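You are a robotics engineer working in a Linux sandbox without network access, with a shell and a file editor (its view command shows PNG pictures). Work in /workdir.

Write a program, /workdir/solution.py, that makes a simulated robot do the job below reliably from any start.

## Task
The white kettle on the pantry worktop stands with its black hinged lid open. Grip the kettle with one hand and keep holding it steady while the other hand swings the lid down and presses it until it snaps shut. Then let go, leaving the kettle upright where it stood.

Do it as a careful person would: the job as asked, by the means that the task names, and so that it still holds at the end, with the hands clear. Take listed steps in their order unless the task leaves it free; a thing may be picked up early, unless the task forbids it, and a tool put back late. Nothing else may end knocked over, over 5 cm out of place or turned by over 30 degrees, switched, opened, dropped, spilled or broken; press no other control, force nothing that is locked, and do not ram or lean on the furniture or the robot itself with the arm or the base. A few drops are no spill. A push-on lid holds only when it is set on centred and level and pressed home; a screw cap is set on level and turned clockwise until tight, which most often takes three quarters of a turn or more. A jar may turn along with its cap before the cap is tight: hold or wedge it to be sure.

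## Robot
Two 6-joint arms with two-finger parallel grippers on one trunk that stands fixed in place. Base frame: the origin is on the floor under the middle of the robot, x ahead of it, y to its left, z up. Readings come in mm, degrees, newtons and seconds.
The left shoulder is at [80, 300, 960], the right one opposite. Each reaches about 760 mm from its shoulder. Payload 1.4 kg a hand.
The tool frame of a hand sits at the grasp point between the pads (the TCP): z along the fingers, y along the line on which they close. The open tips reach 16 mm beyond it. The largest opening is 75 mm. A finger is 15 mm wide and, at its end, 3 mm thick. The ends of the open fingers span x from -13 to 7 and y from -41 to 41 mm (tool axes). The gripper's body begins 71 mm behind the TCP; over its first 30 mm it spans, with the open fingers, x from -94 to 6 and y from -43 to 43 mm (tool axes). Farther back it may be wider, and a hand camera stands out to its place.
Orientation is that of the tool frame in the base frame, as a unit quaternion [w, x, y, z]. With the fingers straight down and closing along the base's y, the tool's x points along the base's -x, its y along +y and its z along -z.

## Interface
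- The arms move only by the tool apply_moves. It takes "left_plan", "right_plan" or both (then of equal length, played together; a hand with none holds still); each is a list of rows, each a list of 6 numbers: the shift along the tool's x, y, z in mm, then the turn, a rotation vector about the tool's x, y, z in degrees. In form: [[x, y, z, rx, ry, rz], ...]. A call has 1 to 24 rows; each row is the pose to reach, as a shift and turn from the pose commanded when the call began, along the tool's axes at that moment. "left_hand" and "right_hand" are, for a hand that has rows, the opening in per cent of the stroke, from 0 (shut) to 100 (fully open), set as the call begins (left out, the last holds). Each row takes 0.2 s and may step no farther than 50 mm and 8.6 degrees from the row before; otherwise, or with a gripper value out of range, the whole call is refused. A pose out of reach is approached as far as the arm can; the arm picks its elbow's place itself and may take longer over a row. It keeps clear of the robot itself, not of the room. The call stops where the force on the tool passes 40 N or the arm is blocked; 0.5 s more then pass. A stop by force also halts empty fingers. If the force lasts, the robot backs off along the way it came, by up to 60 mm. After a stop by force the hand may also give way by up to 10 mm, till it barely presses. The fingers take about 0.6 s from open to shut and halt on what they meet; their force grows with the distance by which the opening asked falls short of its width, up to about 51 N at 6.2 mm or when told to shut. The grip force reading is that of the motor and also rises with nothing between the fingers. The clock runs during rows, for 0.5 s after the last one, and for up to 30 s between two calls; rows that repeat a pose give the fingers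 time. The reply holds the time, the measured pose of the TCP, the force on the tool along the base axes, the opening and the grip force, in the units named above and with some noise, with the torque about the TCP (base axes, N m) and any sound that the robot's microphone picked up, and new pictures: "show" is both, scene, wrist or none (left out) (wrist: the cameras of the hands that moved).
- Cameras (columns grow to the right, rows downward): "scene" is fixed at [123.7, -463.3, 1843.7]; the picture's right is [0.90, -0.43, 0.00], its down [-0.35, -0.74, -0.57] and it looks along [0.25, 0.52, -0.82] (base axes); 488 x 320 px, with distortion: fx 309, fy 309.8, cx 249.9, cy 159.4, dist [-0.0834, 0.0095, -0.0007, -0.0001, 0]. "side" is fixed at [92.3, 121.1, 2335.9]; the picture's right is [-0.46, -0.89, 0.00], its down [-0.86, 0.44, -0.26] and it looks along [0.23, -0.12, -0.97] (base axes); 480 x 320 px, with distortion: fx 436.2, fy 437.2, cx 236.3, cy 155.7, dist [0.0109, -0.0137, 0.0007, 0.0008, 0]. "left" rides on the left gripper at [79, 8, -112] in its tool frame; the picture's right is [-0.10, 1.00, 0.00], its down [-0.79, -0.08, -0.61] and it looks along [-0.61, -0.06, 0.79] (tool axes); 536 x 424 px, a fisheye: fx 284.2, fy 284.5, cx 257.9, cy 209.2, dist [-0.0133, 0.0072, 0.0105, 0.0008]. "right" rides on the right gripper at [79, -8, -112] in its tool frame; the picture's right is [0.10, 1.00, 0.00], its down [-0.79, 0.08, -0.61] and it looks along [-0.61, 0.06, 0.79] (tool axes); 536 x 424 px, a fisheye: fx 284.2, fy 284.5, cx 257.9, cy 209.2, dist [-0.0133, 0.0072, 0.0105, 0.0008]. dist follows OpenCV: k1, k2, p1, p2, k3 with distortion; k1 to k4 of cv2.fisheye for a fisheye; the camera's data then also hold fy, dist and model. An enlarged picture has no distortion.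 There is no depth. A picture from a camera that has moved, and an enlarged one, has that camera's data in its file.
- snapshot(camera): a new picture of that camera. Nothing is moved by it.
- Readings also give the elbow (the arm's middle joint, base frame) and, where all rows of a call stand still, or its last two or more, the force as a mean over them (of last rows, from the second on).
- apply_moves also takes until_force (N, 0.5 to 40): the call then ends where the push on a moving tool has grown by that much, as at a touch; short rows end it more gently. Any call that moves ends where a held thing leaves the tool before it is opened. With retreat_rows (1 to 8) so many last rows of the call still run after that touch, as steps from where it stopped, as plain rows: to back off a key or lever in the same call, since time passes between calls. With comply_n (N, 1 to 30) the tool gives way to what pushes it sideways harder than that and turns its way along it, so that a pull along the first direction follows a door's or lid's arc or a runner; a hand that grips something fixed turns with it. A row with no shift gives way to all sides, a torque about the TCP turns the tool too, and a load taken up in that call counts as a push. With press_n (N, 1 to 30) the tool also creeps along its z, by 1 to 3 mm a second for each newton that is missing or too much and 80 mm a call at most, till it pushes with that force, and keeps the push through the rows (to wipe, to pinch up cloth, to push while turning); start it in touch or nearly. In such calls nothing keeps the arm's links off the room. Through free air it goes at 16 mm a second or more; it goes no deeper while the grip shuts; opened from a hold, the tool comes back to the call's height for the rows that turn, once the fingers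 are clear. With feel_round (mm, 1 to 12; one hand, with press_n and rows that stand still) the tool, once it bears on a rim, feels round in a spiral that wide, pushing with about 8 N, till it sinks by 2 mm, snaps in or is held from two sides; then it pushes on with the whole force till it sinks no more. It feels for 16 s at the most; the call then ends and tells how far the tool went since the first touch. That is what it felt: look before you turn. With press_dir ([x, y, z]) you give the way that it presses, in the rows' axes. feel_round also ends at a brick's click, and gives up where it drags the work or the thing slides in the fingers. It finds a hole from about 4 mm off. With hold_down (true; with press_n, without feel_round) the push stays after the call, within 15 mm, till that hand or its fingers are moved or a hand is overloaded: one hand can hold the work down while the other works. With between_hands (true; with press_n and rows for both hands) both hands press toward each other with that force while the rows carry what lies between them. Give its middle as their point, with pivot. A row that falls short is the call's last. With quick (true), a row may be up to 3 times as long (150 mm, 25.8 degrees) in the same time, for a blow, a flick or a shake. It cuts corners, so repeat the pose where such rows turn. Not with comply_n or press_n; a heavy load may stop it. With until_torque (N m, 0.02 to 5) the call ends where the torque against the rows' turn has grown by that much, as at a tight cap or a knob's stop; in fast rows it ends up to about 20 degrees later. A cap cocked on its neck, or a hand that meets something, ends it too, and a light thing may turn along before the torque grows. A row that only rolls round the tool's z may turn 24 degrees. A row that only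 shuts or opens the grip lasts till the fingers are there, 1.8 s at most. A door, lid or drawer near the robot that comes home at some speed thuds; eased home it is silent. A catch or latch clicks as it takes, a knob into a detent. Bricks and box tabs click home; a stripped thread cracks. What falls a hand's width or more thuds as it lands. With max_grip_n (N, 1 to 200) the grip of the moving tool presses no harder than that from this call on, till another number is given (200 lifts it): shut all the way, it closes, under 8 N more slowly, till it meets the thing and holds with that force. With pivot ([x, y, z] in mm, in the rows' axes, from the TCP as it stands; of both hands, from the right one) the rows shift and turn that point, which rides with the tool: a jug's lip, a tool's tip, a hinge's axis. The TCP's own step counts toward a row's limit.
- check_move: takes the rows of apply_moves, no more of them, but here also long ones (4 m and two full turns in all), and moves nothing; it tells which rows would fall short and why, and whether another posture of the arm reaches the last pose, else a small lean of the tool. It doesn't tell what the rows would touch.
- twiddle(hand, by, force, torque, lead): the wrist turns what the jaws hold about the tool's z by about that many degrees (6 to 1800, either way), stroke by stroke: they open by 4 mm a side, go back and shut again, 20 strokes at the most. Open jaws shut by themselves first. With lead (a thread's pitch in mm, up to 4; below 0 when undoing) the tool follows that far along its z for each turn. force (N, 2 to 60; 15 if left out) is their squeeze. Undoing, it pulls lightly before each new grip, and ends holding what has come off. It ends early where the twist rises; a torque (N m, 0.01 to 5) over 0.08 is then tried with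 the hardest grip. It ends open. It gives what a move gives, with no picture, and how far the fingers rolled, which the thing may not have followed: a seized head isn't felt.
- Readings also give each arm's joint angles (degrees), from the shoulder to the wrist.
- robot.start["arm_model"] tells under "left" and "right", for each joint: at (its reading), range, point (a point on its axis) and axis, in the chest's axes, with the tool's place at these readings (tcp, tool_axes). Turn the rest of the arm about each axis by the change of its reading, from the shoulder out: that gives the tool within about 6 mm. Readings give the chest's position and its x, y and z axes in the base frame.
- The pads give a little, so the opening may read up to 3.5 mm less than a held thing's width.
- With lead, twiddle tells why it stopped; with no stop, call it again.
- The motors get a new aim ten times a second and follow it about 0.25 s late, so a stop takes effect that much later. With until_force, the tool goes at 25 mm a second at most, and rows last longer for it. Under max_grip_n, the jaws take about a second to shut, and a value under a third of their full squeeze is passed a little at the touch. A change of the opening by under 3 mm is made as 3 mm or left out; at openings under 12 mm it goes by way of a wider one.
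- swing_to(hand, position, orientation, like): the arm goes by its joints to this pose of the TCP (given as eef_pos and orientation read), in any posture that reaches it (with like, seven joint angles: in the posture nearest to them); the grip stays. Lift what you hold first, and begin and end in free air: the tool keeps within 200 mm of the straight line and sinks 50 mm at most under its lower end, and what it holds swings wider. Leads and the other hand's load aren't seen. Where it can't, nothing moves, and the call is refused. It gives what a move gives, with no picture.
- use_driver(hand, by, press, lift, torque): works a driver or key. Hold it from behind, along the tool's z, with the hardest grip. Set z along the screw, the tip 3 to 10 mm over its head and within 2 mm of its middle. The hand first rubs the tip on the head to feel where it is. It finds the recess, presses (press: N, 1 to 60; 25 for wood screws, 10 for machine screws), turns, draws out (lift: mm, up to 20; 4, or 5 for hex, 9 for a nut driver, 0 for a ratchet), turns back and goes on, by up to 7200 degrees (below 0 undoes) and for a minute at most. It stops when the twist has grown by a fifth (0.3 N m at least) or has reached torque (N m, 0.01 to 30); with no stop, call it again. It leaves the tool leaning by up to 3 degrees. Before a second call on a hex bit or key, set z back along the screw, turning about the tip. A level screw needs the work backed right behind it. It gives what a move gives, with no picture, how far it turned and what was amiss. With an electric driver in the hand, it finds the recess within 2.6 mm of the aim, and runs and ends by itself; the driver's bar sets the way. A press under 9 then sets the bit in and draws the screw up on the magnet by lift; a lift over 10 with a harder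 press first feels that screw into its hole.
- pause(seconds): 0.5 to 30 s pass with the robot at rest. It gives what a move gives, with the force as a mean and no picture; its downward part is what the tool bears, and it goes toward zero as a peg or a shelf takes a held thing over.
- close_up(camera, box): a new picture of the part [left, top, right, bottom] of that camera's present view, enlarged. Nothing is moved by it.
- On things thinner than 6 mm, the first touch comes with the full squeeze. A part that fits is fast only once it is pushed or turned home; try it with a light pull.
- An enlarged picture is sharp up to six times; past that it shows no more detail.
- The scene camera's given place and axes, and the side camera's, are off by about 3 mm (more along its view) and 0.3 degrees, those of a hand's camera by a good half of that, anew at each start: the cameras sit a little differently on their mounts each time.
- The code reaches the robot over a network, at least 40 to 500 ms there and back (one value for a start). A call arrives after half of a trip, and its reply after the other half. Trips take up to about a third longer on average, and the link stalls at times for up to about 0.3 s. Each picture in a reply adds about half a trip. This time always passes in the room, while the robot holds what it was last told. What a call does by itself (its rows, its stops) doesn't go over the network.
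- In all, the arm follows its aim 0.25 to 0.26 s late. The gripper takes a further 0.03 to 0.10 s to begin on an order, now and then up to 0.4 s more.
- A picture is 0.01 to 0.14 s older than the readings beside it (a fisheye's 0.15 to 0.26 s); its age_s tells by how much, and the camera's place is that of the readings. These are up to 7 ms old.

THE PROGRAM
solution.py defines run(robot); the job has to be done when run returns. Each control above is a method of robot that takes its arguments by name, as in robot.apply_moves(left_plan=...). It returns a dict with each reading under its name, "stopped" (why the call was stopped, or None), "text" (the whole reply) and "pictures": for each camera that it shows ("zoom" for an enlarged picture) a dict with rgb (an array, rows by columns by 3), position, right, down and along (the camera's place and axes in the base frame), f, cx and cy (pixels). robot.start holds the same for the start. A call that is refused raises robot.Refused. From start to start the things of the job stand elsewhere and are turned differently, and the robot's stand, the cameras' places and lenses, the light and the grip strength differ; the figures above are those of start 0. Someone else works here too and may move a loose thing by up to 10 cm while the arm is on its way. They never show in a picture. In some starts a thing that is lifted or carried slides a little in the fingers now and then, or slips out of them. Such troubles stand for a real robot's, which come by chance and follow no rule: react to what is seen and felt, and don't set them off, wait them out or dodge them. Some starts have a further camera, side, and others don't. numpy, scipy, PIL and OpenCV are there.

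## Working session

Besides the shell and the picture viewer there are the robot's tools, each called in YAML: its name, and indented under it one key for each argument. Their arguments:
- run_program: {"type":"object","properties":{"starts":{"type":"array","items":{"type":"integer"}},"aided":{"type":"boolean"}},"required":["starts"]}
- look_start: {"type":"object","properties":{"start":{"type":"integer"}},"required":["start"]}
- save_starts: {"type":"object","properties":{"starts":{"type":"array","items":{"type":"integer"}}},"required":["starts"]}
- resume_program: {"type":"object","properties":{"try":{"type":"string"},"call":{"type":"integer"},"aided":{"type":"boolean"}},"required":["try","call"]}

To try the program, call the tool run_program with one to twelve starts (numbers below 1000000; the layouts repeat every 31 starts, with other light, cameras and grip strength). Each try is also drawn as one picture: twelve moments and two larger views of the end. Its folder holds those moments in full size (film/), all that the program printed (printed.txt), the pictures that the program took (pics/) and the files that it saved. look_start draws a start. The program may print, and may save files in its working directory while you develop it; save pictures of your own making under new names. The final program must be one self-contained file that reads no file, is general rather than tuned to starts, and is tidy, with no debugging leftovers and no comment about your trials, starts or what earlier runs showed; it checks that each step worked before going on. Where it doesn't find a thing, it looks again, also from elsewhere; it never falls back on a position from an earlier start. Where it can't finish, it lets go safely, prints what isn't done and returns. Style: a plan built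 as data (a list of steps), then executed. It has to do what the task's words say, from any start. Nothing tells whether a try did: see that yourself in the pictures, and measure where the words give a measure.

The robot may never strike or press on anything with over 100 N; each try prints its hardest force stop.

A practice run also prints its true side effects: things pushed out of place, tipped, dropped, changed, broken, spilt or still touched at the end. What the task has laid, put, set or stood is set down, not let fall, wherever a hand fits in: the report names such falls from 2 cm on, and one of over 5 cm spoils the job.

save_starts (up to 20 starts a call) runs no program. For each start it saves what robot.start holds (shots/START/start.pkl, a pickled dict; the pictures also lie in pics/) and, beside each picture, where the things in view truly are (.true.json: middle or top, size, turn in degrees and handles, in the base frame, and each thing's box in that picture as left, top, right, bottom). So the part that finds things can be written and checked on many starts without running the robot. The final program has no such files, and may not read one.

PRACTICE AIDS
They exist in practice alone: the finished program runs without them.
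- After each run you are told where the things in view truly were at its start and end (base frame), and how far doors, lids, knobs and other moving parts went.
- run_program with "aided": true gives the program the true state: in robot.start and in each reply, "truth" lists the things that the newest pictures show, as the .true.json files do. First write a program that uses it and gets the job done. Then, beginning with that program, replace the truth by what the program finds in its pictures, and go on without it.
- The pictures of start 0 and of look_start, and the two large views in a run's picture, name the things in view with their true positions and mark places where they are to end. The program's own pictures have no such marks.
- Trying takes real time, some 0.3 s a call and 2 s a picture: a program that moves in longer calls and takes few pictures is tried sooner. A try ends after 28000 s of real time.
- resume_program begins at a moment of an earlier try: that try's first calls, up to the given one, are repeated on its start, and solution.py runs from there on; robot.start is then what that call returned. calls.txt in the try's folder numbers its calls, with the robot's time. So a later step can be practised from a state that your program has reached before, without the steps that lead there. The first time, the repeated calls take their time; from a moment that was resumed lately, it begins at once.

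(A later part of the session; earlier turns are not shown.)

run_program:
  starts: [59,31,52,55,48,39,37,32,34,38]

```text
start 59: the program ran to its end; ended at 179 s after 71 calls; force stops 0; side effects: none; picture: runs/016_start59/film.png
truly, at the start (base frame, mm): kettle middle [586.0, -20.0, 1008.0], turned 25.0 degrees; kettle lid middle [605.0, -10.0, 1166.0], turned to 81.9 degrees (shut 0.0, open 82.0); bread roll middle [598.0, 240.0, 933.0]; mug middle [598.0, -260.0, 957.0], turned -72.0 degrees; teaspoon middle [578.0, -430.0, 917.0], turned 10.0 degrees; side plate middle [598.0, 480.0, 920.0], turned 0.0 degrees; kettle switch middle [648.0, -97.0, 932.0], turned to -0.0 degrees (shut 0.0, open 14.0); sandwich press switch middle [747.0, 240.0, 938.0], turned to -7.0 degrees (shut -7.0, open 7.0); pantry unit cupboard door middle [527.0, -178.0, 515.0], turned to 0.0 degrees (shut 0.0, open 94.0); coffee machine switch middle [793.0, -398.0, 928.0], turned to -7.0 degrees (shut -7.0, open 7.0); snack cupboard second door middle [507.0, 380.0, 480.0], turned to 0.0 degrees (shut 0.0, open 92.0); mug middle [651.0, 670.0, 957.0], turned 0.0 degrees
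truly, at the end (base frame, mm): kettle middle [586.0, -20.0, 1008.0], turned 25.0 degrees; kettle lid middle [560.0, -31.0, 1109.0], turned to -0.0 degrees (shut 0.0, open 82.0); bread roll middle [598.0, 240.0, 933.0]; mug middle [598.0, -260.0, 957.0], turned -72.0 degrees
truly, parts that move: kettle lid turns from 0 (shut) to 82 (open) degrees: 81.9 at the start, -0 to 81.9 on the way, -0 at the end; kettle switch turns from 0 (shut) to 14 (open) degrees: -0 at the start, -0 to -0 on the way, 0 at the end; sandwich press switch turns from -7 (shut) to 7 (open) degrees: -7 at the start, -7 to -7 on the way, -7 at the end; pantry unit cupboard door turns from 0 (shut) to 94 (open) degrees: 0 at the start, 0 to 0 on the way, 0 at the end; coffee machine switch turns from -7 (shut) to 7 (open) degrees: -7 at the start, -7 to -7 on the way, -7 at the end; snack cupboard second door turns from 0 (shut) to 92 (open) degrees: 0 at the start, 0 to 0 on the way, 0 at the end; sandwich press plate turns from 0 (shut) to 100 (open) degrees: -0 at the start, -0 to -0 on the way, -0 at the end; coffee machine lid turns from 0 (shut) to 100 (open) degrees: -0 at the start, -0 to -0 on the way, -0 at the end
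The lid is shut and the hands are clear.
calls 71 press [14, 21] secs 461

start 31: the program ran to its end; ended at 151 s after 70 calls; force stops 0; side effects: none; picture: runs/016_start31/film.png
truly, at the start (base frame, mm): kettle middle [481.0, 19.0, 1008.0], turned 0.0 degrees; kettle lid middle [503.0, 20.0, 1166.0], turned to 81.9 degrees (shut 0.0, open 82.0); bread roll middle [498.0, 290.0, 933.0]; teaspoon middle [478.0, -380.0, 917.0], turned 10.0 degrees; mug middle [498.0, -210.0, 957.0], turned -72.0 degrees; side plate middle [498.0, 530.0, 920.0], turned 0.0 degrees; kettle switch middle [505.0, -78.0, 932.0], turned to -0.0 degrees (shut 0.0, open 14.0); sandwich press switch middle [647.0, 290.0, 938.0], turned to -7.0 degrees (shut -7.0, open 7.0); coffee machine switch middle [693.0, -348.0, 928.0], turned to -7.0 degrees (shut -7.0, open 7.0); pantry unit cupboard door middle [427.0, -128.0, 515.0], turned to 0.0 degrees (shut 0.0, open 94.0); snack cupboard second door middle [407.0, 430.0, 480.0], turned to 0.0 degrees (shut 0.0, open 92.0)
truly, at the end (base frame, mm): kettle middle [485.0, 19.0, 1008.0], turned 1.0 degrees; kettle lid middle [457.0, 19.0, 1109.0], turned to -0.0 degrees (shut 0.0, open 82.0); mug middle [498.0, -210.0, 957.0], turned -72.0 degrees; bread roll middle [498.0, 290.0, 933.0]; teaspoon middle [478.0, -380.0, 917.0], turned 10.0 degrees; kettle switch middle [511.0, -77.0, 932.0], turned to 0.0 degrees (shut 0.0, open 14.0); side plate middle [498.0, 530.0, 920.0], turned 0.0 degrees
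truly, parts that move: kettle lid turns from 0 (shut) to 82 (open) degrees: 81.9 at the start, -0 to 81.9 on the way, -0 at the end; kettle switch turns from 0 (shut) to 14 (open) degrees: -0 at the start, -0 to -0 on the way, 0 at the end; sandwich press switch turns from -7 (shut) to 7 (open) degrees: -7 at the start, -7 to -7 on the way, -7 at the end; coffee machine switch turns from -7 (shut) to 7 (open) degrees: -7 at the start, -7 to -7 on the way, -7 at the end; pantry unit cupboard door turns from 0 (shut) to 94 (open) degrees: 0 at the start, 0 to 0 on the way, 0 at the end; snack cupboard second door turns from 0 (shut) to 92 (open) degrees: 0 at the start, 0 to 0 on the way, 0 at the end; coffee machine lid turns from 0 (shut) to 100 (open) degrees: -0 at the start, -0 to -0 on the way, -0 at the end; sandwich press plate turns from 0 (shut) to 100 (open) degrees: -0 at the start, -0 to -0 on the way, -0 at the end
The lid is shut and the hands are clear.
calls 70 press [14] secs 409

start 52: the program ran to its end; ended at 153 s after 68 calls; force stops 0; side effects: none; picture: runs/016_start52/film.png
truly, at the start (base frame, mm): kettle middle [547.0, -15.0, 1008.0], turned 54.0 degrees; kettle lid middle [559.0, 3.0, 1166.0], turned to 81.9 degrees (shut 0.0, open 82.0); mug middle [548.0, -260.0, 957.0], turned -72.0 degrees; bread roll middle [548.0, 240.0, 933.0]; teaspoon middle [528.0, -430.0, 917.0], turned 10.0 degrees; side plate middle [548.0, 480.0, 920.0], turned 0.0 degrees; sandwich press switch middle [697.0, 240.0, 938.0], turned to -7.0 degrees (shut -7.0, open 7.0); kettle switch middle [639.0, -53.0, 932.0], turned to -0.0 degrees (shut 0.0, open 14.0); pantry unit cupboard door middle [477.0, -178.0, 515.0], turned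 to 0.0 degrees (shut 0.0, open 94.0); snack cupboard second door middle [457.0, 380.0, 480.0], turned to 0.0 degrees (shut 0.0, open 92.0); coffee machine switch middle [743.0, -398.0, 928.0], turned to -7.0 degrees (shut -7.0, open 7.0)
truly, at the end (base frame, mm): kettle middle [547.0, -14.0, 1008.0], turned 53.0 degrees; kettle lid middle [529.0, -36.0, 1109.0], turned to -0.0 degrees (shut 0.0, open 82.0); mug middle [548.0, -260.0, 957.0], turned -72.0 degrees; bread roll middle [548.0, 240.0, 933.0]; teaspoon middle [528.0, -430.0, 917.0], turned 10.0 degrees; side plate middle [548.0, 480.0, 920.0], turned 0.0 degrees
truly, parts that move: kettle lid turns from 0 (shut) to 82 (open) degrees: 81.9 at the start, -0 to 81.9 on the way, -0 at the end; sandwich press switch turns from -7 (shut) to 7 (open) degrees: -7 at the start, -7 to -7 on the way, -7 at the end; kettle switch turns from 0 (shut) to 14 (open) degrees: -0 at the start, -0 to -0 on the way, 0 at the end; pantry unit cupboard door turns from 0 (shut) to 94 (open) degrees: 0 at the start, 0 to 0 on the way, 0 at the end; snack cupboard second door turns from 0 (shut) to 92 (open) degrees: 0 at the start, 0 to 0 on the way, 0 at the end; coffee machine switch turns from -7 (shut) to 7 (open) degrees: -7 at the start, -7 to -7 on the way, -7 at the end; sandwich press plate turns from 0 (shut) to 100 (open) degrees: -0 at the start, -0 to -0 on the way, -0 at the end
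The lid is shut and the hands are clear.
calls 68 press [14] secs 445

start 55: the program ran to its end; ended at 161 s after 72 calls; force stops 0; side effects: none; picture: runs/016_start55/film.png
truly, at the start (base frame, mm): kettle middle [559.0, 47.0, 1008.0], turned 73.0 degrees; kettle lid middle [565.0, 68.0, 1166.0], turned to 81.9 degrees (shut 0.0, open 82.0); bread roll middle [498.0, 290.0, 933.0]; teaspoon middle [478.0, -380.0, 917.0], turned 10.0 degrees; mug middle [498.0, -210.0, 957.0], turned -72.0 degrees; side plate middle [498.0, 530.0, 920.0], turned 0.0 degrees; sandwich press switch middle [647.0, 290.0, 938.0], turned to -7.0 degrees (shut -7.0, open 7.0); coffee machine switch middle [693.0, -348.0, 928.0], turned to -7.0 degrees (shut -7.0, open 7.0); pantry unit cupboard door middle [427.0, -128.0, 515.0], turned to 0.0 degrees (shut 0.0, open 94.0); snack cupboard second door middle [407.0, 430.0, 480.0], turned to 0.0 degrees (shut 0.0, open 92.0); kettle switch middle [659.0, 41.0, 932.0], turned to -0.0 degrees (shut 0.0, open 14.0)
truly, at the end (base frame, mm): kettle middle [562.0, 48.0, 1008.0], turned 71.0 degrees; kettle lid middle [553.0, 22.0, 1109.0], turned to -0.0 degrees (shut 0.0, open 82.0); mug middle [498.0, -210.0, 957.0], turned -72.0 degrees; bread roll middle [498.0, 290.0, 933.0]; teaspoon middle [478.0, -380.0, 917.0], turned 10.0 degrees; side plate middle [498.0, 530.0, 920.0], turned 0.0 degrees
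truly, parts that move: kettle lid turns from 0 (shut) to 82 (open) degrees: 81.9 at the start, -0 to 81.9 on the way, -0 at the end; sandwich press switch turns from -7 (shut) to 7 (open) degrees: -7 at the start, -7 to -7 on the way, -7 at the end; coffee machine switch turns from -7 (shut) to 7 (open) degrees: -7 at the start, -7 to -7 on the way, -7 at the end; pantry unit cupboard door turns from 0 (shut) to 94 (open) degrees: 0 at the start, 0 to 0 on the way, 0 at the end; snack cupboard second door turns from 0 (shut) to 92 (open) degrees: 0 at the start, 0 to 0 on the way, 0 at the end; kettle switch turns from 0 (shut) to 14 (open) degrees: -0 at the start, -0 to -0 on the way, 0 at the end; sandwich press plate turns from 0 (shut) to 100 (open) degrees: -0 at the start, -0 to -0 on the way, -0 at the end; coffee machine lid turns from 0 (shut) to 100 (open) degrees: -0 at the start, -0 to -0 on the way, -0 at the end
The lid is shut and the hands are clear.
calls 72 press [14] secs 424

start 48: the program ran to its end; ended at 163 s after 78 calls; force stops 0; side effects: none; picture: runs/016_start48/film.png
truly, at the start (base frame, mm): kettle middle [484.0, 17.0, 1008.0], turned -12.0 degrees; kettle lid middle [505.0, 13.0, 1166.0], turned to 81.9 degrees (shut 0.0, open 82.0); bread roll middle [448.0, 240.0, 933.0]; teaspoon middle [428.0, -430.0, 917.0], turned 10.0 degrees; side plate middle [448.0, 480.0, 920.0], turned 0.0 degrees; sandwich press switch middle [597.0, 240.0, 938.0], turned to -7.0 degrees (shut -7.0, open 7.0); mug middle [448.0, -260.0, 957.0], turned -72.0 degrees; sandwich press plate middle [711.0, 350.0, 1003.0], turned to -0.0 degrees (shut 0.0, open 100.0); mug middle [501.0, 670.0, 957.0], turned 0.0 degrees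; sandwich press middle [734.0, 350.0, 944.0], turned -90.0 degrees; kettle switch middle [487.0, -82.0, 932.0], turned to -0.0 degrees (shut 0.0, open 14.0)
truly, at the end (base frame, mm): kettle middle [486.0, 16.0, 1008.0], turned -10.0 degrees; kettle lid middle [459.0, 21.0, 1109.0], turned to -0.0 degrees (shut 0.0, open 82.0); mug middle [448.0, -260.0, 957.0], turned -72.0 degrees; bread roll middle [448.0, 240.0, 933.0]; teaspoon middle [428.0, -430.0, 917.0], turned 10.0 degrees; kettle switch middle [493.0, -83.0, 932.0], turned to 0.0 degrees (shut 0.0, open 14.0); side plate middle [448.0, 480.0, 920.0], turned 0.0 degrees; sandwich press switch middle [597.0, 240.0, 938.0], turned to -7.0 degrees (shut -7.0, open 7.0)
truly, parts that move: kettle lid turns from 0 (shut) to 82 (open) degrees: 81.9 at the start, -0 to 81.9 on the way, -0 at the end; sandwich press switch turns from -7 (shut) to 7 (open) degrees: -7 at the start, -7 to -7 on the way, -7 at the end; sandwich press plate turns from 0 (shut) to 100 (open) degrees: -0 at the start, -0 to -0 on the way, -0 at the end; kettle switch turns from 0 (shut) to 14 (open) degrees: -0 at the start, -0 to -0 on the way, 0 at the end; coffee machine lid turns from 0 (shut) to 100 (open) degrees: -0 at the start, -0 to -0 on the way, -0 at the end; coffee machine switch turns from -7 (shut) to 7 (open) degrees: -7 at the start, -7 to -7 on the way, -7 at the end
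The lid is shut and the hands are clear.
calls 78 press [14, 21] secs 456

start 39: the program ran to its end; ended at 151 s after 67 calls; force stops 0; side effects: none; picture: runs/016_start39/film.png
truly, at the start (base frame, mm): kettle middle [463.0, -47.0, 1008.0], turned -10.0 degrees; kettle lid middle [484.0, -50.0, 1166.0], turned to 81.9 degrees (shut 0.0, open 82.0); bread roll middle [448.0, 190.0, 933.0]; side plate middle [448.0, 430.0, 920.0], turned 0.0 degrees; teaspoon middle [428.0, -480.0, 917.0], turned 10.0 degrees; mug middle [448.0, -310.0, 957.0], turned -72.0 degrees; sandwich press switch middle [597.0, 190.0, 938.0], turned to -7.0 degrees (shut -7.0, open 7.0); mug middle [501.0, 620.0, 957.0], turned 0.0 degrees; kettle switch middle [469.0, -146.0, 932.0], turned to -0.0 degrees (shut 0.0, open 14.0); sandwich press plate middle [711.0, 300.0, 1003.0], turned to -0.0 degrees (shut 0.0, open 100.0); coffee machine switch middle [643.0, -448.0, 928.0], turned to -7.0 degrees (shut -7.0, open 7.0); microwave timer dial middle [548.0, 647.0, 1007.0], turned to -0.0 degrees (shut 0.0, open 300.0); microwave power dial middle [548.0, 647.0, 1104.0], turned to 180.0 degrees (shut 0.0, open 180.0); sandwich press middle [734.0, 300.0, 944.0], turned -90.0 degrees
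truly, at the end (base frame, mm): kettle middle [467.0, -47.0, 1008.0], turned -10.0 degrees; kettle lid middle [439.0, -42.0, 1109.0], turned to -0.0 degrees (shut 0.0, open 82.0); mug middle [448.0, -310.0, 957.0], turned -72.0 degrees; bread roll middle [448.0, 190.0, 933.0]; kettle switch middle [474.0, -146.0, 932.0], turned to 0.0 degrees (shut 0.0, open 14.0); side plate middle [448.0, 430.0, 920.0], turned 0.0 degrees; teaspoon middle [428.0, -480.0, 917.0], turned 10.0 degrees; sandwich press switch middle [597.0, 190.0, 938.0], turned to -7.0 degrees (shut -7.0, open 7.0)
truly, parts that move: kettle lid turns from 0 (shut) to 82 (open) degrees: 81.9 at the start, -0 to 81.9 on the way, -0 at the end; sandwich press switch turns from -7 (shut) to 7 (open) degrees: -7 at the start, -7 to -7 on the way, -7 at the end; kettle switch turns from 0 (shut) to 14 (open) degrees: -0 at the start, -0 to -0 on the way, 0 at the end; sandwich press plate turns from 0 (shut) to 100 (open) degrees: -0 at the start, -0 to -0 on the way, -0 at the end; coffee machine switch turns from -7 (shut) to 7 (open) degrees: -7 at the start, -7 to -7 on the way, -7 at the end; microwave timer dial turns from 0 (shut) to 300 (open) degrees: -0 at the start, -0 to -0 on the way, -0 at the end; microwave power dial turns from 0 (shut) to 180 (open) degrees: 180 at the start, 180 to 180 on the way, 180 at the end; coffee machine lid turns from 0 (shut) to 100 (open) degrees: -0 at the start, -0 to -0 on the way, -0 at the end
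The lid is shut and the hands are clear.
calls 67 press [14] secs 407

start 37: the program ran to its end; ended at 171 s after 71 calls; force stops 0; side effects: none; picture: runs/016_start37/film.png
truly, at the start (base frame, mm): kettle middle [562.0, 3.0, 1008.0], turned -69.0 degrees; kettle lid middle [570.0, -18.0, 1166.0], turned to 81.9 degrees (shut 0.0, open 82.0); mug middle [498.0, -260.0, 957.0], turned -72.0 degrees; bread roll middle [498.0, 240.0, 933.0]; teaspoon middle [478.0, -430.0, 917.0], turned 10.0 degrees; side plate middle [498.0, 480.0, 920.0], turned 0.0 degrees; kettle switch middle [480.0, -54.0, 932.0], turned to -0.0 degrees (shut 0.0, open 14.0); sandwich press switch middle [647.0, 240.0, 938.0], turned to -7.0 degrees (shut -7.0, open 7.0); coffee machine switch middle [693.0, -398.0, 928.0], turned to -7.0 degrees (shut -7.0, open 7.0); pantry unit cupboard door middle [427.0, -178.0, 515.0], turned to 0.0 degrees (shut 0.0, open 94.0); snack cupboard second door middle [407.0, 380.0, 480.0], turned to 0.0 degrees (shut 0.0, open 92.0); mug middle [551.0, 670.0, 957.0], turned 0.0 degrees
truly, at the end (base frame, mm): kettle middle [564.0, 1.0, 1008.0], turned -67.0 degrees; kettle lid middle [554.0, 27.0, 1109.0], turned to -0.0 degrees (shut 0.0, open 82.0); mug middle [498.0, -260.0, 957.0], turned -72.0 degrees; bread roll middle [498.0, 240.0, 933.0]; kettle switch middle [485.0, -58.0, 932.0], turned to 0.0 degrees (shut 0.0, open 14.0); teaspoon middle [478.0, -430.0, 917.0], turned 10.0 degrees; side plate middle [498.0, 480.0, 920.0], turned 0.0 degrees
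truly, parts that move: kettle lid turns from 0 (shut) to 82 (open) degrees: 81.9 at the start, -0 to 81.9 on the way, -0 at the end; kettle switch turns from 0 (shut) to 14 (open) degrees: -0 at the start, -0 to -0 on the way, 0 at the end; sandwich press switch turns from -7 (shut) to 7 (open) degrees: -7 at the start, -7 to -7 on the way, -7 at the end; coffee machine switch turns from -7 (shut) to 7 (open) degrees: -7 at the start, -7 to -7 on the way, -7 at the end; pantry unit cupboard door turns from 0 (shut) to 94 (open) degrees: 0 at the start, 0 to 0 on the way, 0 at the end; snack cupboard second door turns from 0 (shut) to 92 (open) degrees: 0 at the start, 0 to 0 on the way, 0 at the end; coffee machine lid turns from 0 (shut) to 100 (open) degrees: -0 at the start, -0 to -0 on the way, -0 at the end; sandwich press plate turns from 0 (shut) to 100 (open) degrees: -0 at the start, -0 to -0 on the way, -0 at the end
The lid is shut and the hands are clear.
calls 71 press [14] secs 464

start 32: the program ran to its end; ended at 147 s after 73 calls; force stops 0; side effects: none; picture: runs/016_start32/film.png
truly, at the start (base frame, mm): kettle middle [572.0, -4.0, 1008.0], turned -86.0 degrees; kettle lid middle [574.0, -26.0, 1166.0], turned to 81.9 degrees (shut 0.0, open 82.0); mug middle [498.0, -260.0, 957.0], turned -72.0 degrees; bread roll middle [498.0, 240.0, 933.0]; teaspoon middle [478.0, -430.0, 917.0], turned 10.0 degrees; side plate middle [498.0, 480.0, 920.0], turned 0.0 degrees; kettle switch middle [477.0, -34.0, 932.0], turned to -0.0 degrees (shut 0.0, open 14.0); sandwich press switch middle [647.0, 240.0, 938.0], turned to -7.0 degrees (shut -7.0, open 7.0); coffee machine switch middle [693.0, -398.0, 928.0], turned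 to -7.0 degrees (shut -7.0, open 7.0); pantry unit cupboard door middle [427.0, -178.0, 515.0], turned to 0.0 degrees (shut 0.0, open 94.0); snack cupboard second door middle [407.0, 380.0, 480.0], turned to 0.0 degrees (shut 0.0, open 92.0); mug middle [551.0, 670.0, 957.0], turned 0.0 degrees
truly, at the end (base frame, mm): kettle middle [572.0, -4.0, 1008.0], turned -86.0 degrees; kettle lid middle [570.0, 24.0, 1109.0], turned to -0.0 degrees (shut 0.0, open 82.0); mug middle [498.0, -260.0, 957.0], turned -72.0 degrees; bread roll middle [498.0, 240.0, 933.0]; kettle switch middle [477.0, -35.0, 932.0], turned to 0.0 degrees (shut 0.0, open 14.0); teaspoon middle [478.0, -430.0, 917.0], turned 10.0 degrees; side plate middle [498.0, 480.0, 920.0], turned 0.0 degrees
truly, parts that move: kettle lid turns from 0 (shut) to 82 (open) degrees: 81.9 at the start, -0 to 81.9 on the way, -0 at the end; kettle switch turns from 0 (shut) to 14 (open) degrees: -0 at the start, -0 to -0 on the way, 0 at the end; sandwich press switch turns from -7 (shut) to 7 (open) degrees: -7 at the start, -7 to -7 on the way, -7 at the end; coffee machine switch turns from -7 (shut) to 7 (open) degrees: -7 at the start, -7 to -7 on the way, -7 at the end; pantry unit cupboard door turns from 0 (shut) to 94 (open) degrees: 0 at the start, 0 to 0 on the way, 0 at the end; snack cupboard second door turns from 0 (shut) to 92 (open) degrees: 0 at the start, 0 to 0 on the way, 0 at the end; coffee machine lid turns from 0 (shut) to 100 (open) degrees: -0 at the start, -0 to -0 on the way, -0 at the end; sandwich press plate turns from 0 (shut) to 100 (open) degrees: -0 at the start, -0 to -0 on the way, -0 at the end
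The lid is shut and the hands are clear.
calls 73 press [14] secs 398

start 34: the program ran to its end; ended at 147 s after 63 calls; force stops 0; side effects: none; picture: runs/016_start34/film.png
truly, at the start (base frame, mm): kettle middle [483.0, -4.0, 1008.0], turned -133.0 degrees; kettle lid middle [469.0, -20.0, 1166.0], turned to 81.9 degrees (shut 0.0, open 82.0); mug middle [498.0, -260.0, 957.0], turned -72.0 degrees; bread roll middle [498.0, 240.0, 933.0]; teaspoon middle [478.0, -430.0, 917.0], turned 10.0 degrees; side plate middle [498.0, 480.0, 920.0], turned 0.0 degrees; kettle switch middle [397.0, 45.0, 932.0], turned to -0.0 degrees (shut 0.0, open 14.0); sandwich press switch middle [647.0, 240.0, 938.0], turned to -7.0 degrees (shut -7.0, open 7.0); coffee machine switch middle [693.0, -398.0, 928.0], turned to -7.0 degrees (shut -7.0, open 7.0); pantry unit cupboard door middle [427.0, -178.0, 515.0], turned to 0.0 degrees (shut 0.0, open 94.0); snack cupboard second door middle [407.0, 380.0, 480.0], turned to 0.0 degrees (shut 0.0, open 92.0); mug middle [551.0, 670.0, 957.0], turned 0.0 degrees
truly, at the end (base frame, mm): kettle middle [483.0, -4.0, 1008.0], turned -133.0 degrees; kettle lid middle [503.0, 16.0, 1109.0], turned to -0.0 degrees (shut 0.0, open 82.0); mug middle [498.0, -260.0, 957.0], turned -72.0 degrees; kettle switch middle [397.0, 45.0, 932.0], turned to 0.0 degrees (shut 0.0, open 14.0); bread roll middle [498.0, 240.0, 933.0]; teaspoon middle [478.0, -430.0, 917.0], turned 10.0 degrees; side plate middle [498.0, 480.0, 920.0], turned 0.0 degrees
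truly, parts that move: kettle lid turns from 0 (shut) to 82 (open) degrees: 81.9 at the start, -0 to 81.9 on the way, -0 at the end; kettle switch turns from 0 (shut) to 14 (open) degrees: -0 at the start, -0 to -0 on the way, 0 at the end; sandwich press switch turns from -7 (shut) to 7 (open) degrees: -7 at the start, -7 to -7 on the way, -7 at the end; coffee machine switch turns from -7 (shut) to 7 (open) degrees: -7 at the start, -7 to -7 on the way, -7 at the end; pantry unit cupboard door turns from 0 (shut) to 94 (open) degrees: 0 at the start, 0 to 0 on the way, 0 at the end; snack cupboard second door turns from 0 (shut) to 92 (open) degrees: 0 at the start, 0 to 0 on the way, 0 at the end; sandwich press plate turns from 0 (shut) to 100 (open) degrees: -0 at the start, -0 to -0 on the way, -0 at the end
The lid is shut and the hands are clear.
calls 63 press [14] secs 386

start 38: the program ran to its end; ended at 156 s after 68 calls; force stops 0; side effects: none; picture: runs/016_start38/film.png
truly, at the start (base frame, mm): kettle middle [459.0, -15.0, 1008.0], turned 79.0 degrees; kettle lid middle [463.0, 6.0, 1166.0], turned to 81.9 degrees (shut 0.0, open 82.0); mug middle [498.0, -260.0, 957.0], turned -72.0 degrees; bread roll middle [498.0, 240.0, 933.0]; teaspoon middle [478.0, -430.0, 917.0], turned 10.0 degrees; side plate middle [498.0, 480.0, 920.0], turned 0.0 degrees; sandwich press switch middle [647.0, 240.0, 938.0], turned to -7.0 degrees (shut -7.0, open 7.0); kettle switch middle [558.0, -10.0, 932.0], turned to -0.0 degrees (shut 0.0, open 14.0); coffee machine switch middle [693.0, -398.0, 928.0], turned to -7.0 degrees (shut -7.0, open 7.0); pantry unit cupboard door middle [427.0, -178.0, 515.0], turned to 0.0 degrees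 (shut 0.0, open 94.0); snack cupboard second door middle [407.0, 380.0, 480.0], turned to 0.0 degrees (shut 0.0, open 92.0); mug middle [551.0, 670.0, 957.0], turned 0.0 degrees
truly, at the end (base frame, mm): kettle middle [459.0, -15.0, 1008.0], turned 79.0 degrees; kettle lid middle [453.0, -42.0, 1109.0], turned to -0.0 degrees (shut 0.0, open 82.0); mug middle [498.0, -260.0, 957.0], turned -72.0 degrees; bread roll middle [498.0, 240.0, 933.0]; teaspoon middle [478.0, -430.0, 917.0], turned 10.0 degrees; side plate middle [498.0, 480.0, 920.0], turned 0.0 degrees; kettle switch middle [558.0, -10.0, 932.0], turned to 0.0 degrees (shut 0.0, open 14.0); sandwich press switch middle [647.0, 240.0, 938.0], turned to -7.0 degrees (shut -7.0, open 7.0)
truly, parts that move: kettle lid turns from 0 (shut) to 82 (open) degrees: 81.9 at the start, -0 to 81.9 on the way, -0 at the end; sandwich press switch turns from -7 (shut) to 7 (open) degrees: -7 at the start, -7 to -7 on the way, -7 at the end; kettle switch turns from 0 (shut) to 14 (open) degrees: -0 at the start, -0 to -0 on the way, 0 at the end; coffee machine switch turns from -7 (shut) to 7 (open) degrees: -7 at the start, -7 to -7 on the way, -7 at the end; pantry unit cupboard door turns from 0 (shut) to 94 (open) degrees: 0 at the start, 0 to 0 on the way, 0 at the end; snack cupboard second door turns from 0 (shut) to 92 (open) degrees: 0 at the start, 0 to 0 on the way, 0 at the end; sandwich press plate turns from 0 (shut) to 100 (open) degrees: -0 at the start, -0 to -0 on the way, -0 at the end
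The lid is shut and the hands are clear.
calls 68 press [14] secs 419
```

```bash
cd /workdir && cp solution.py sol_016.py && ls runs | grep 016 | tr '\n' ' ' && grep -lE "TROUBLE" runs/016*/notes.txt; cat runs/016_start59/notes.txt | cut -c1-170
```

```text
016_start31 016_start32 016_start34 016_start37 016_start38 016_start39 016_start48 016_start52 016_start55 016_start59 raise_hands 0
survey 2
   find 8 (82, array([561., -33., 911.]), 25, [(0.73, 186), (0.82, 188), (0.73, 174), (0.8, 168)])
choose 8
   plan left 40.8 [140.  84.  -4.] [ 58.  44.  62. -11.  88.  68.  37.  78.   2. 104.  13.]
   plan right 9999
reach_handle 8
   watch 9 q0.81/193 [-0.0, 0.1, -0.0, -0.3]
   route left intr -3 len 774
   watch 13 q0.83/195 [0.3, 0.3, -0.1, -0.3]
   look 14 left lid82 q0.76/214 e107 [17.6, 10.6, 1.3, 1.4, 1.8, -1.1] sag [-2.4, 0.7, 1.8, 0.4, -0.3, -0.2]
   route left intr -3 len 208
   watch 16 q0.82/192 [0.3, 0.6, 0.1, -0.4]
   look 17 left lid82 q0.68/156 e67 [15.1, 17.0, -1.5, 0.1, 1.7, -1.3] sag [-1.7, 2.8, 9.4, -0.0, -1.3, 0.4]
   route left intr -3 len 112
   watch 19 q0.83/197 [0.5, 0.7, 0.0, -0.5]
   look 20 left lid82 q0.76/189 e95 [15.6, 15.8, -3.6, -0.4, 1.7, -1.8] sag [0.0, 2.0, 1.1, 0.3, -0.7, -0.3]
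   route left intr -2 len 24
   watch 22 q0.85/197 [0.5, 0.6, 0.0, -0.5]
   look 23 left lid82 q0.62/124 e46 [15.0, 17.5, -2.8, -1.0, 1.9, -1.8] sag [2.1, 2.3, -7.7, 0.2, 0.2, -0.0]
   watch 26 q0.85/199 [0.5, 0.6, 0.1, -0.4]
   look 27 left lid82 q0.66/116 e49 [15.6, 18.2, -2.7, -1.0, 2.0, -1.9] sag [-2.0, 1.9, 4.4, -0.1, -0.2, 0.2]
   watch 30 q0.83/200 [0.6, 0.4, 0.0, -0.4]
   look 31 left lid82 q0.63/117 e45 [15.5, 18.4, -1.7, -0.8, 2.4, -1.9] sag [-2.2, 1.6, 5.2, 0.0, -0.4, -0.3]
grip_handle 31
   grip 26.2 27.7
reach_lid 33
   route right intr -3 len 432
   look 36 right lid82 q0.69/144 e63 [-4.4, 3.0, -5.9, -0.6, -0.7, 0.5] sag [-4.1, -0.2, -0.5, -0.5, 0.2, -0.1]
   route right intr -3 len 164
   look 38 right lid82 q0.47/91 e20 [-4.3, 4.0, -4.9, -0.7, -0.1, 0.0] sag [-2.9, -0.6, 0.1, -0.4, 0.1, -0.3]
   route right intr -3 len 72
   look 40 right lid82 q0.50/96 e24 [-2.2, 4.9, -6.2, -0.8, 0.0, -0.3] sag [-1.3, -2.0, 1.4, -0.4, -0.0, -0.6]
   route right intr -3 len 28
   look 42 right lid82 q0.42/100 e16 [0.5, 3.7, -6.9, -0.7, 0.6, -0.7] sag [-0.3, -2.2, 3.5, -0.1, 0.0, -0.3]
swing_lid 42
   look 45 right lid3 q0.61/200 e68 [2.3, 3.6, -6.9, -0.3, 0.7, 0.4] sag [2.2, 1.5, -6.6, -0.2, 0.9, -0.1]
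   look 45 right lid14 q0.48/225 e44 [2.2, 2.4, -7.6, -0.6, 1.0, 0.3] sag [2.2, 1.5, -6.6, -0.2, 0.9, -0.1]
   look 45 right lid82 q0.49/218 e46 [2.2, 0.7, -6.4, -0.1, 1.4, -0.0] sag [2.2, 1.5, -6.6, -0.2, 0.9, -0.1]
press_lid 45
   press 49 14 clicks 0 off [1.0, 1.3, -9.0, -0.2, 1.4, -0.0]
   reply 50 {'heard': 'click'} None
   press 50 21 clicks 1 off [1.0, 1.8, -10.2, -0.2, 1.2, 0.1]
withdraw_closer 50
let_go 57
withdraw_holder 58
inspect 65
   find 71 (0, array([562., -33., 910.]), 24, [(0.67, 169), (0.81, 184), (0.73, 156), (0.77, 131)])
```

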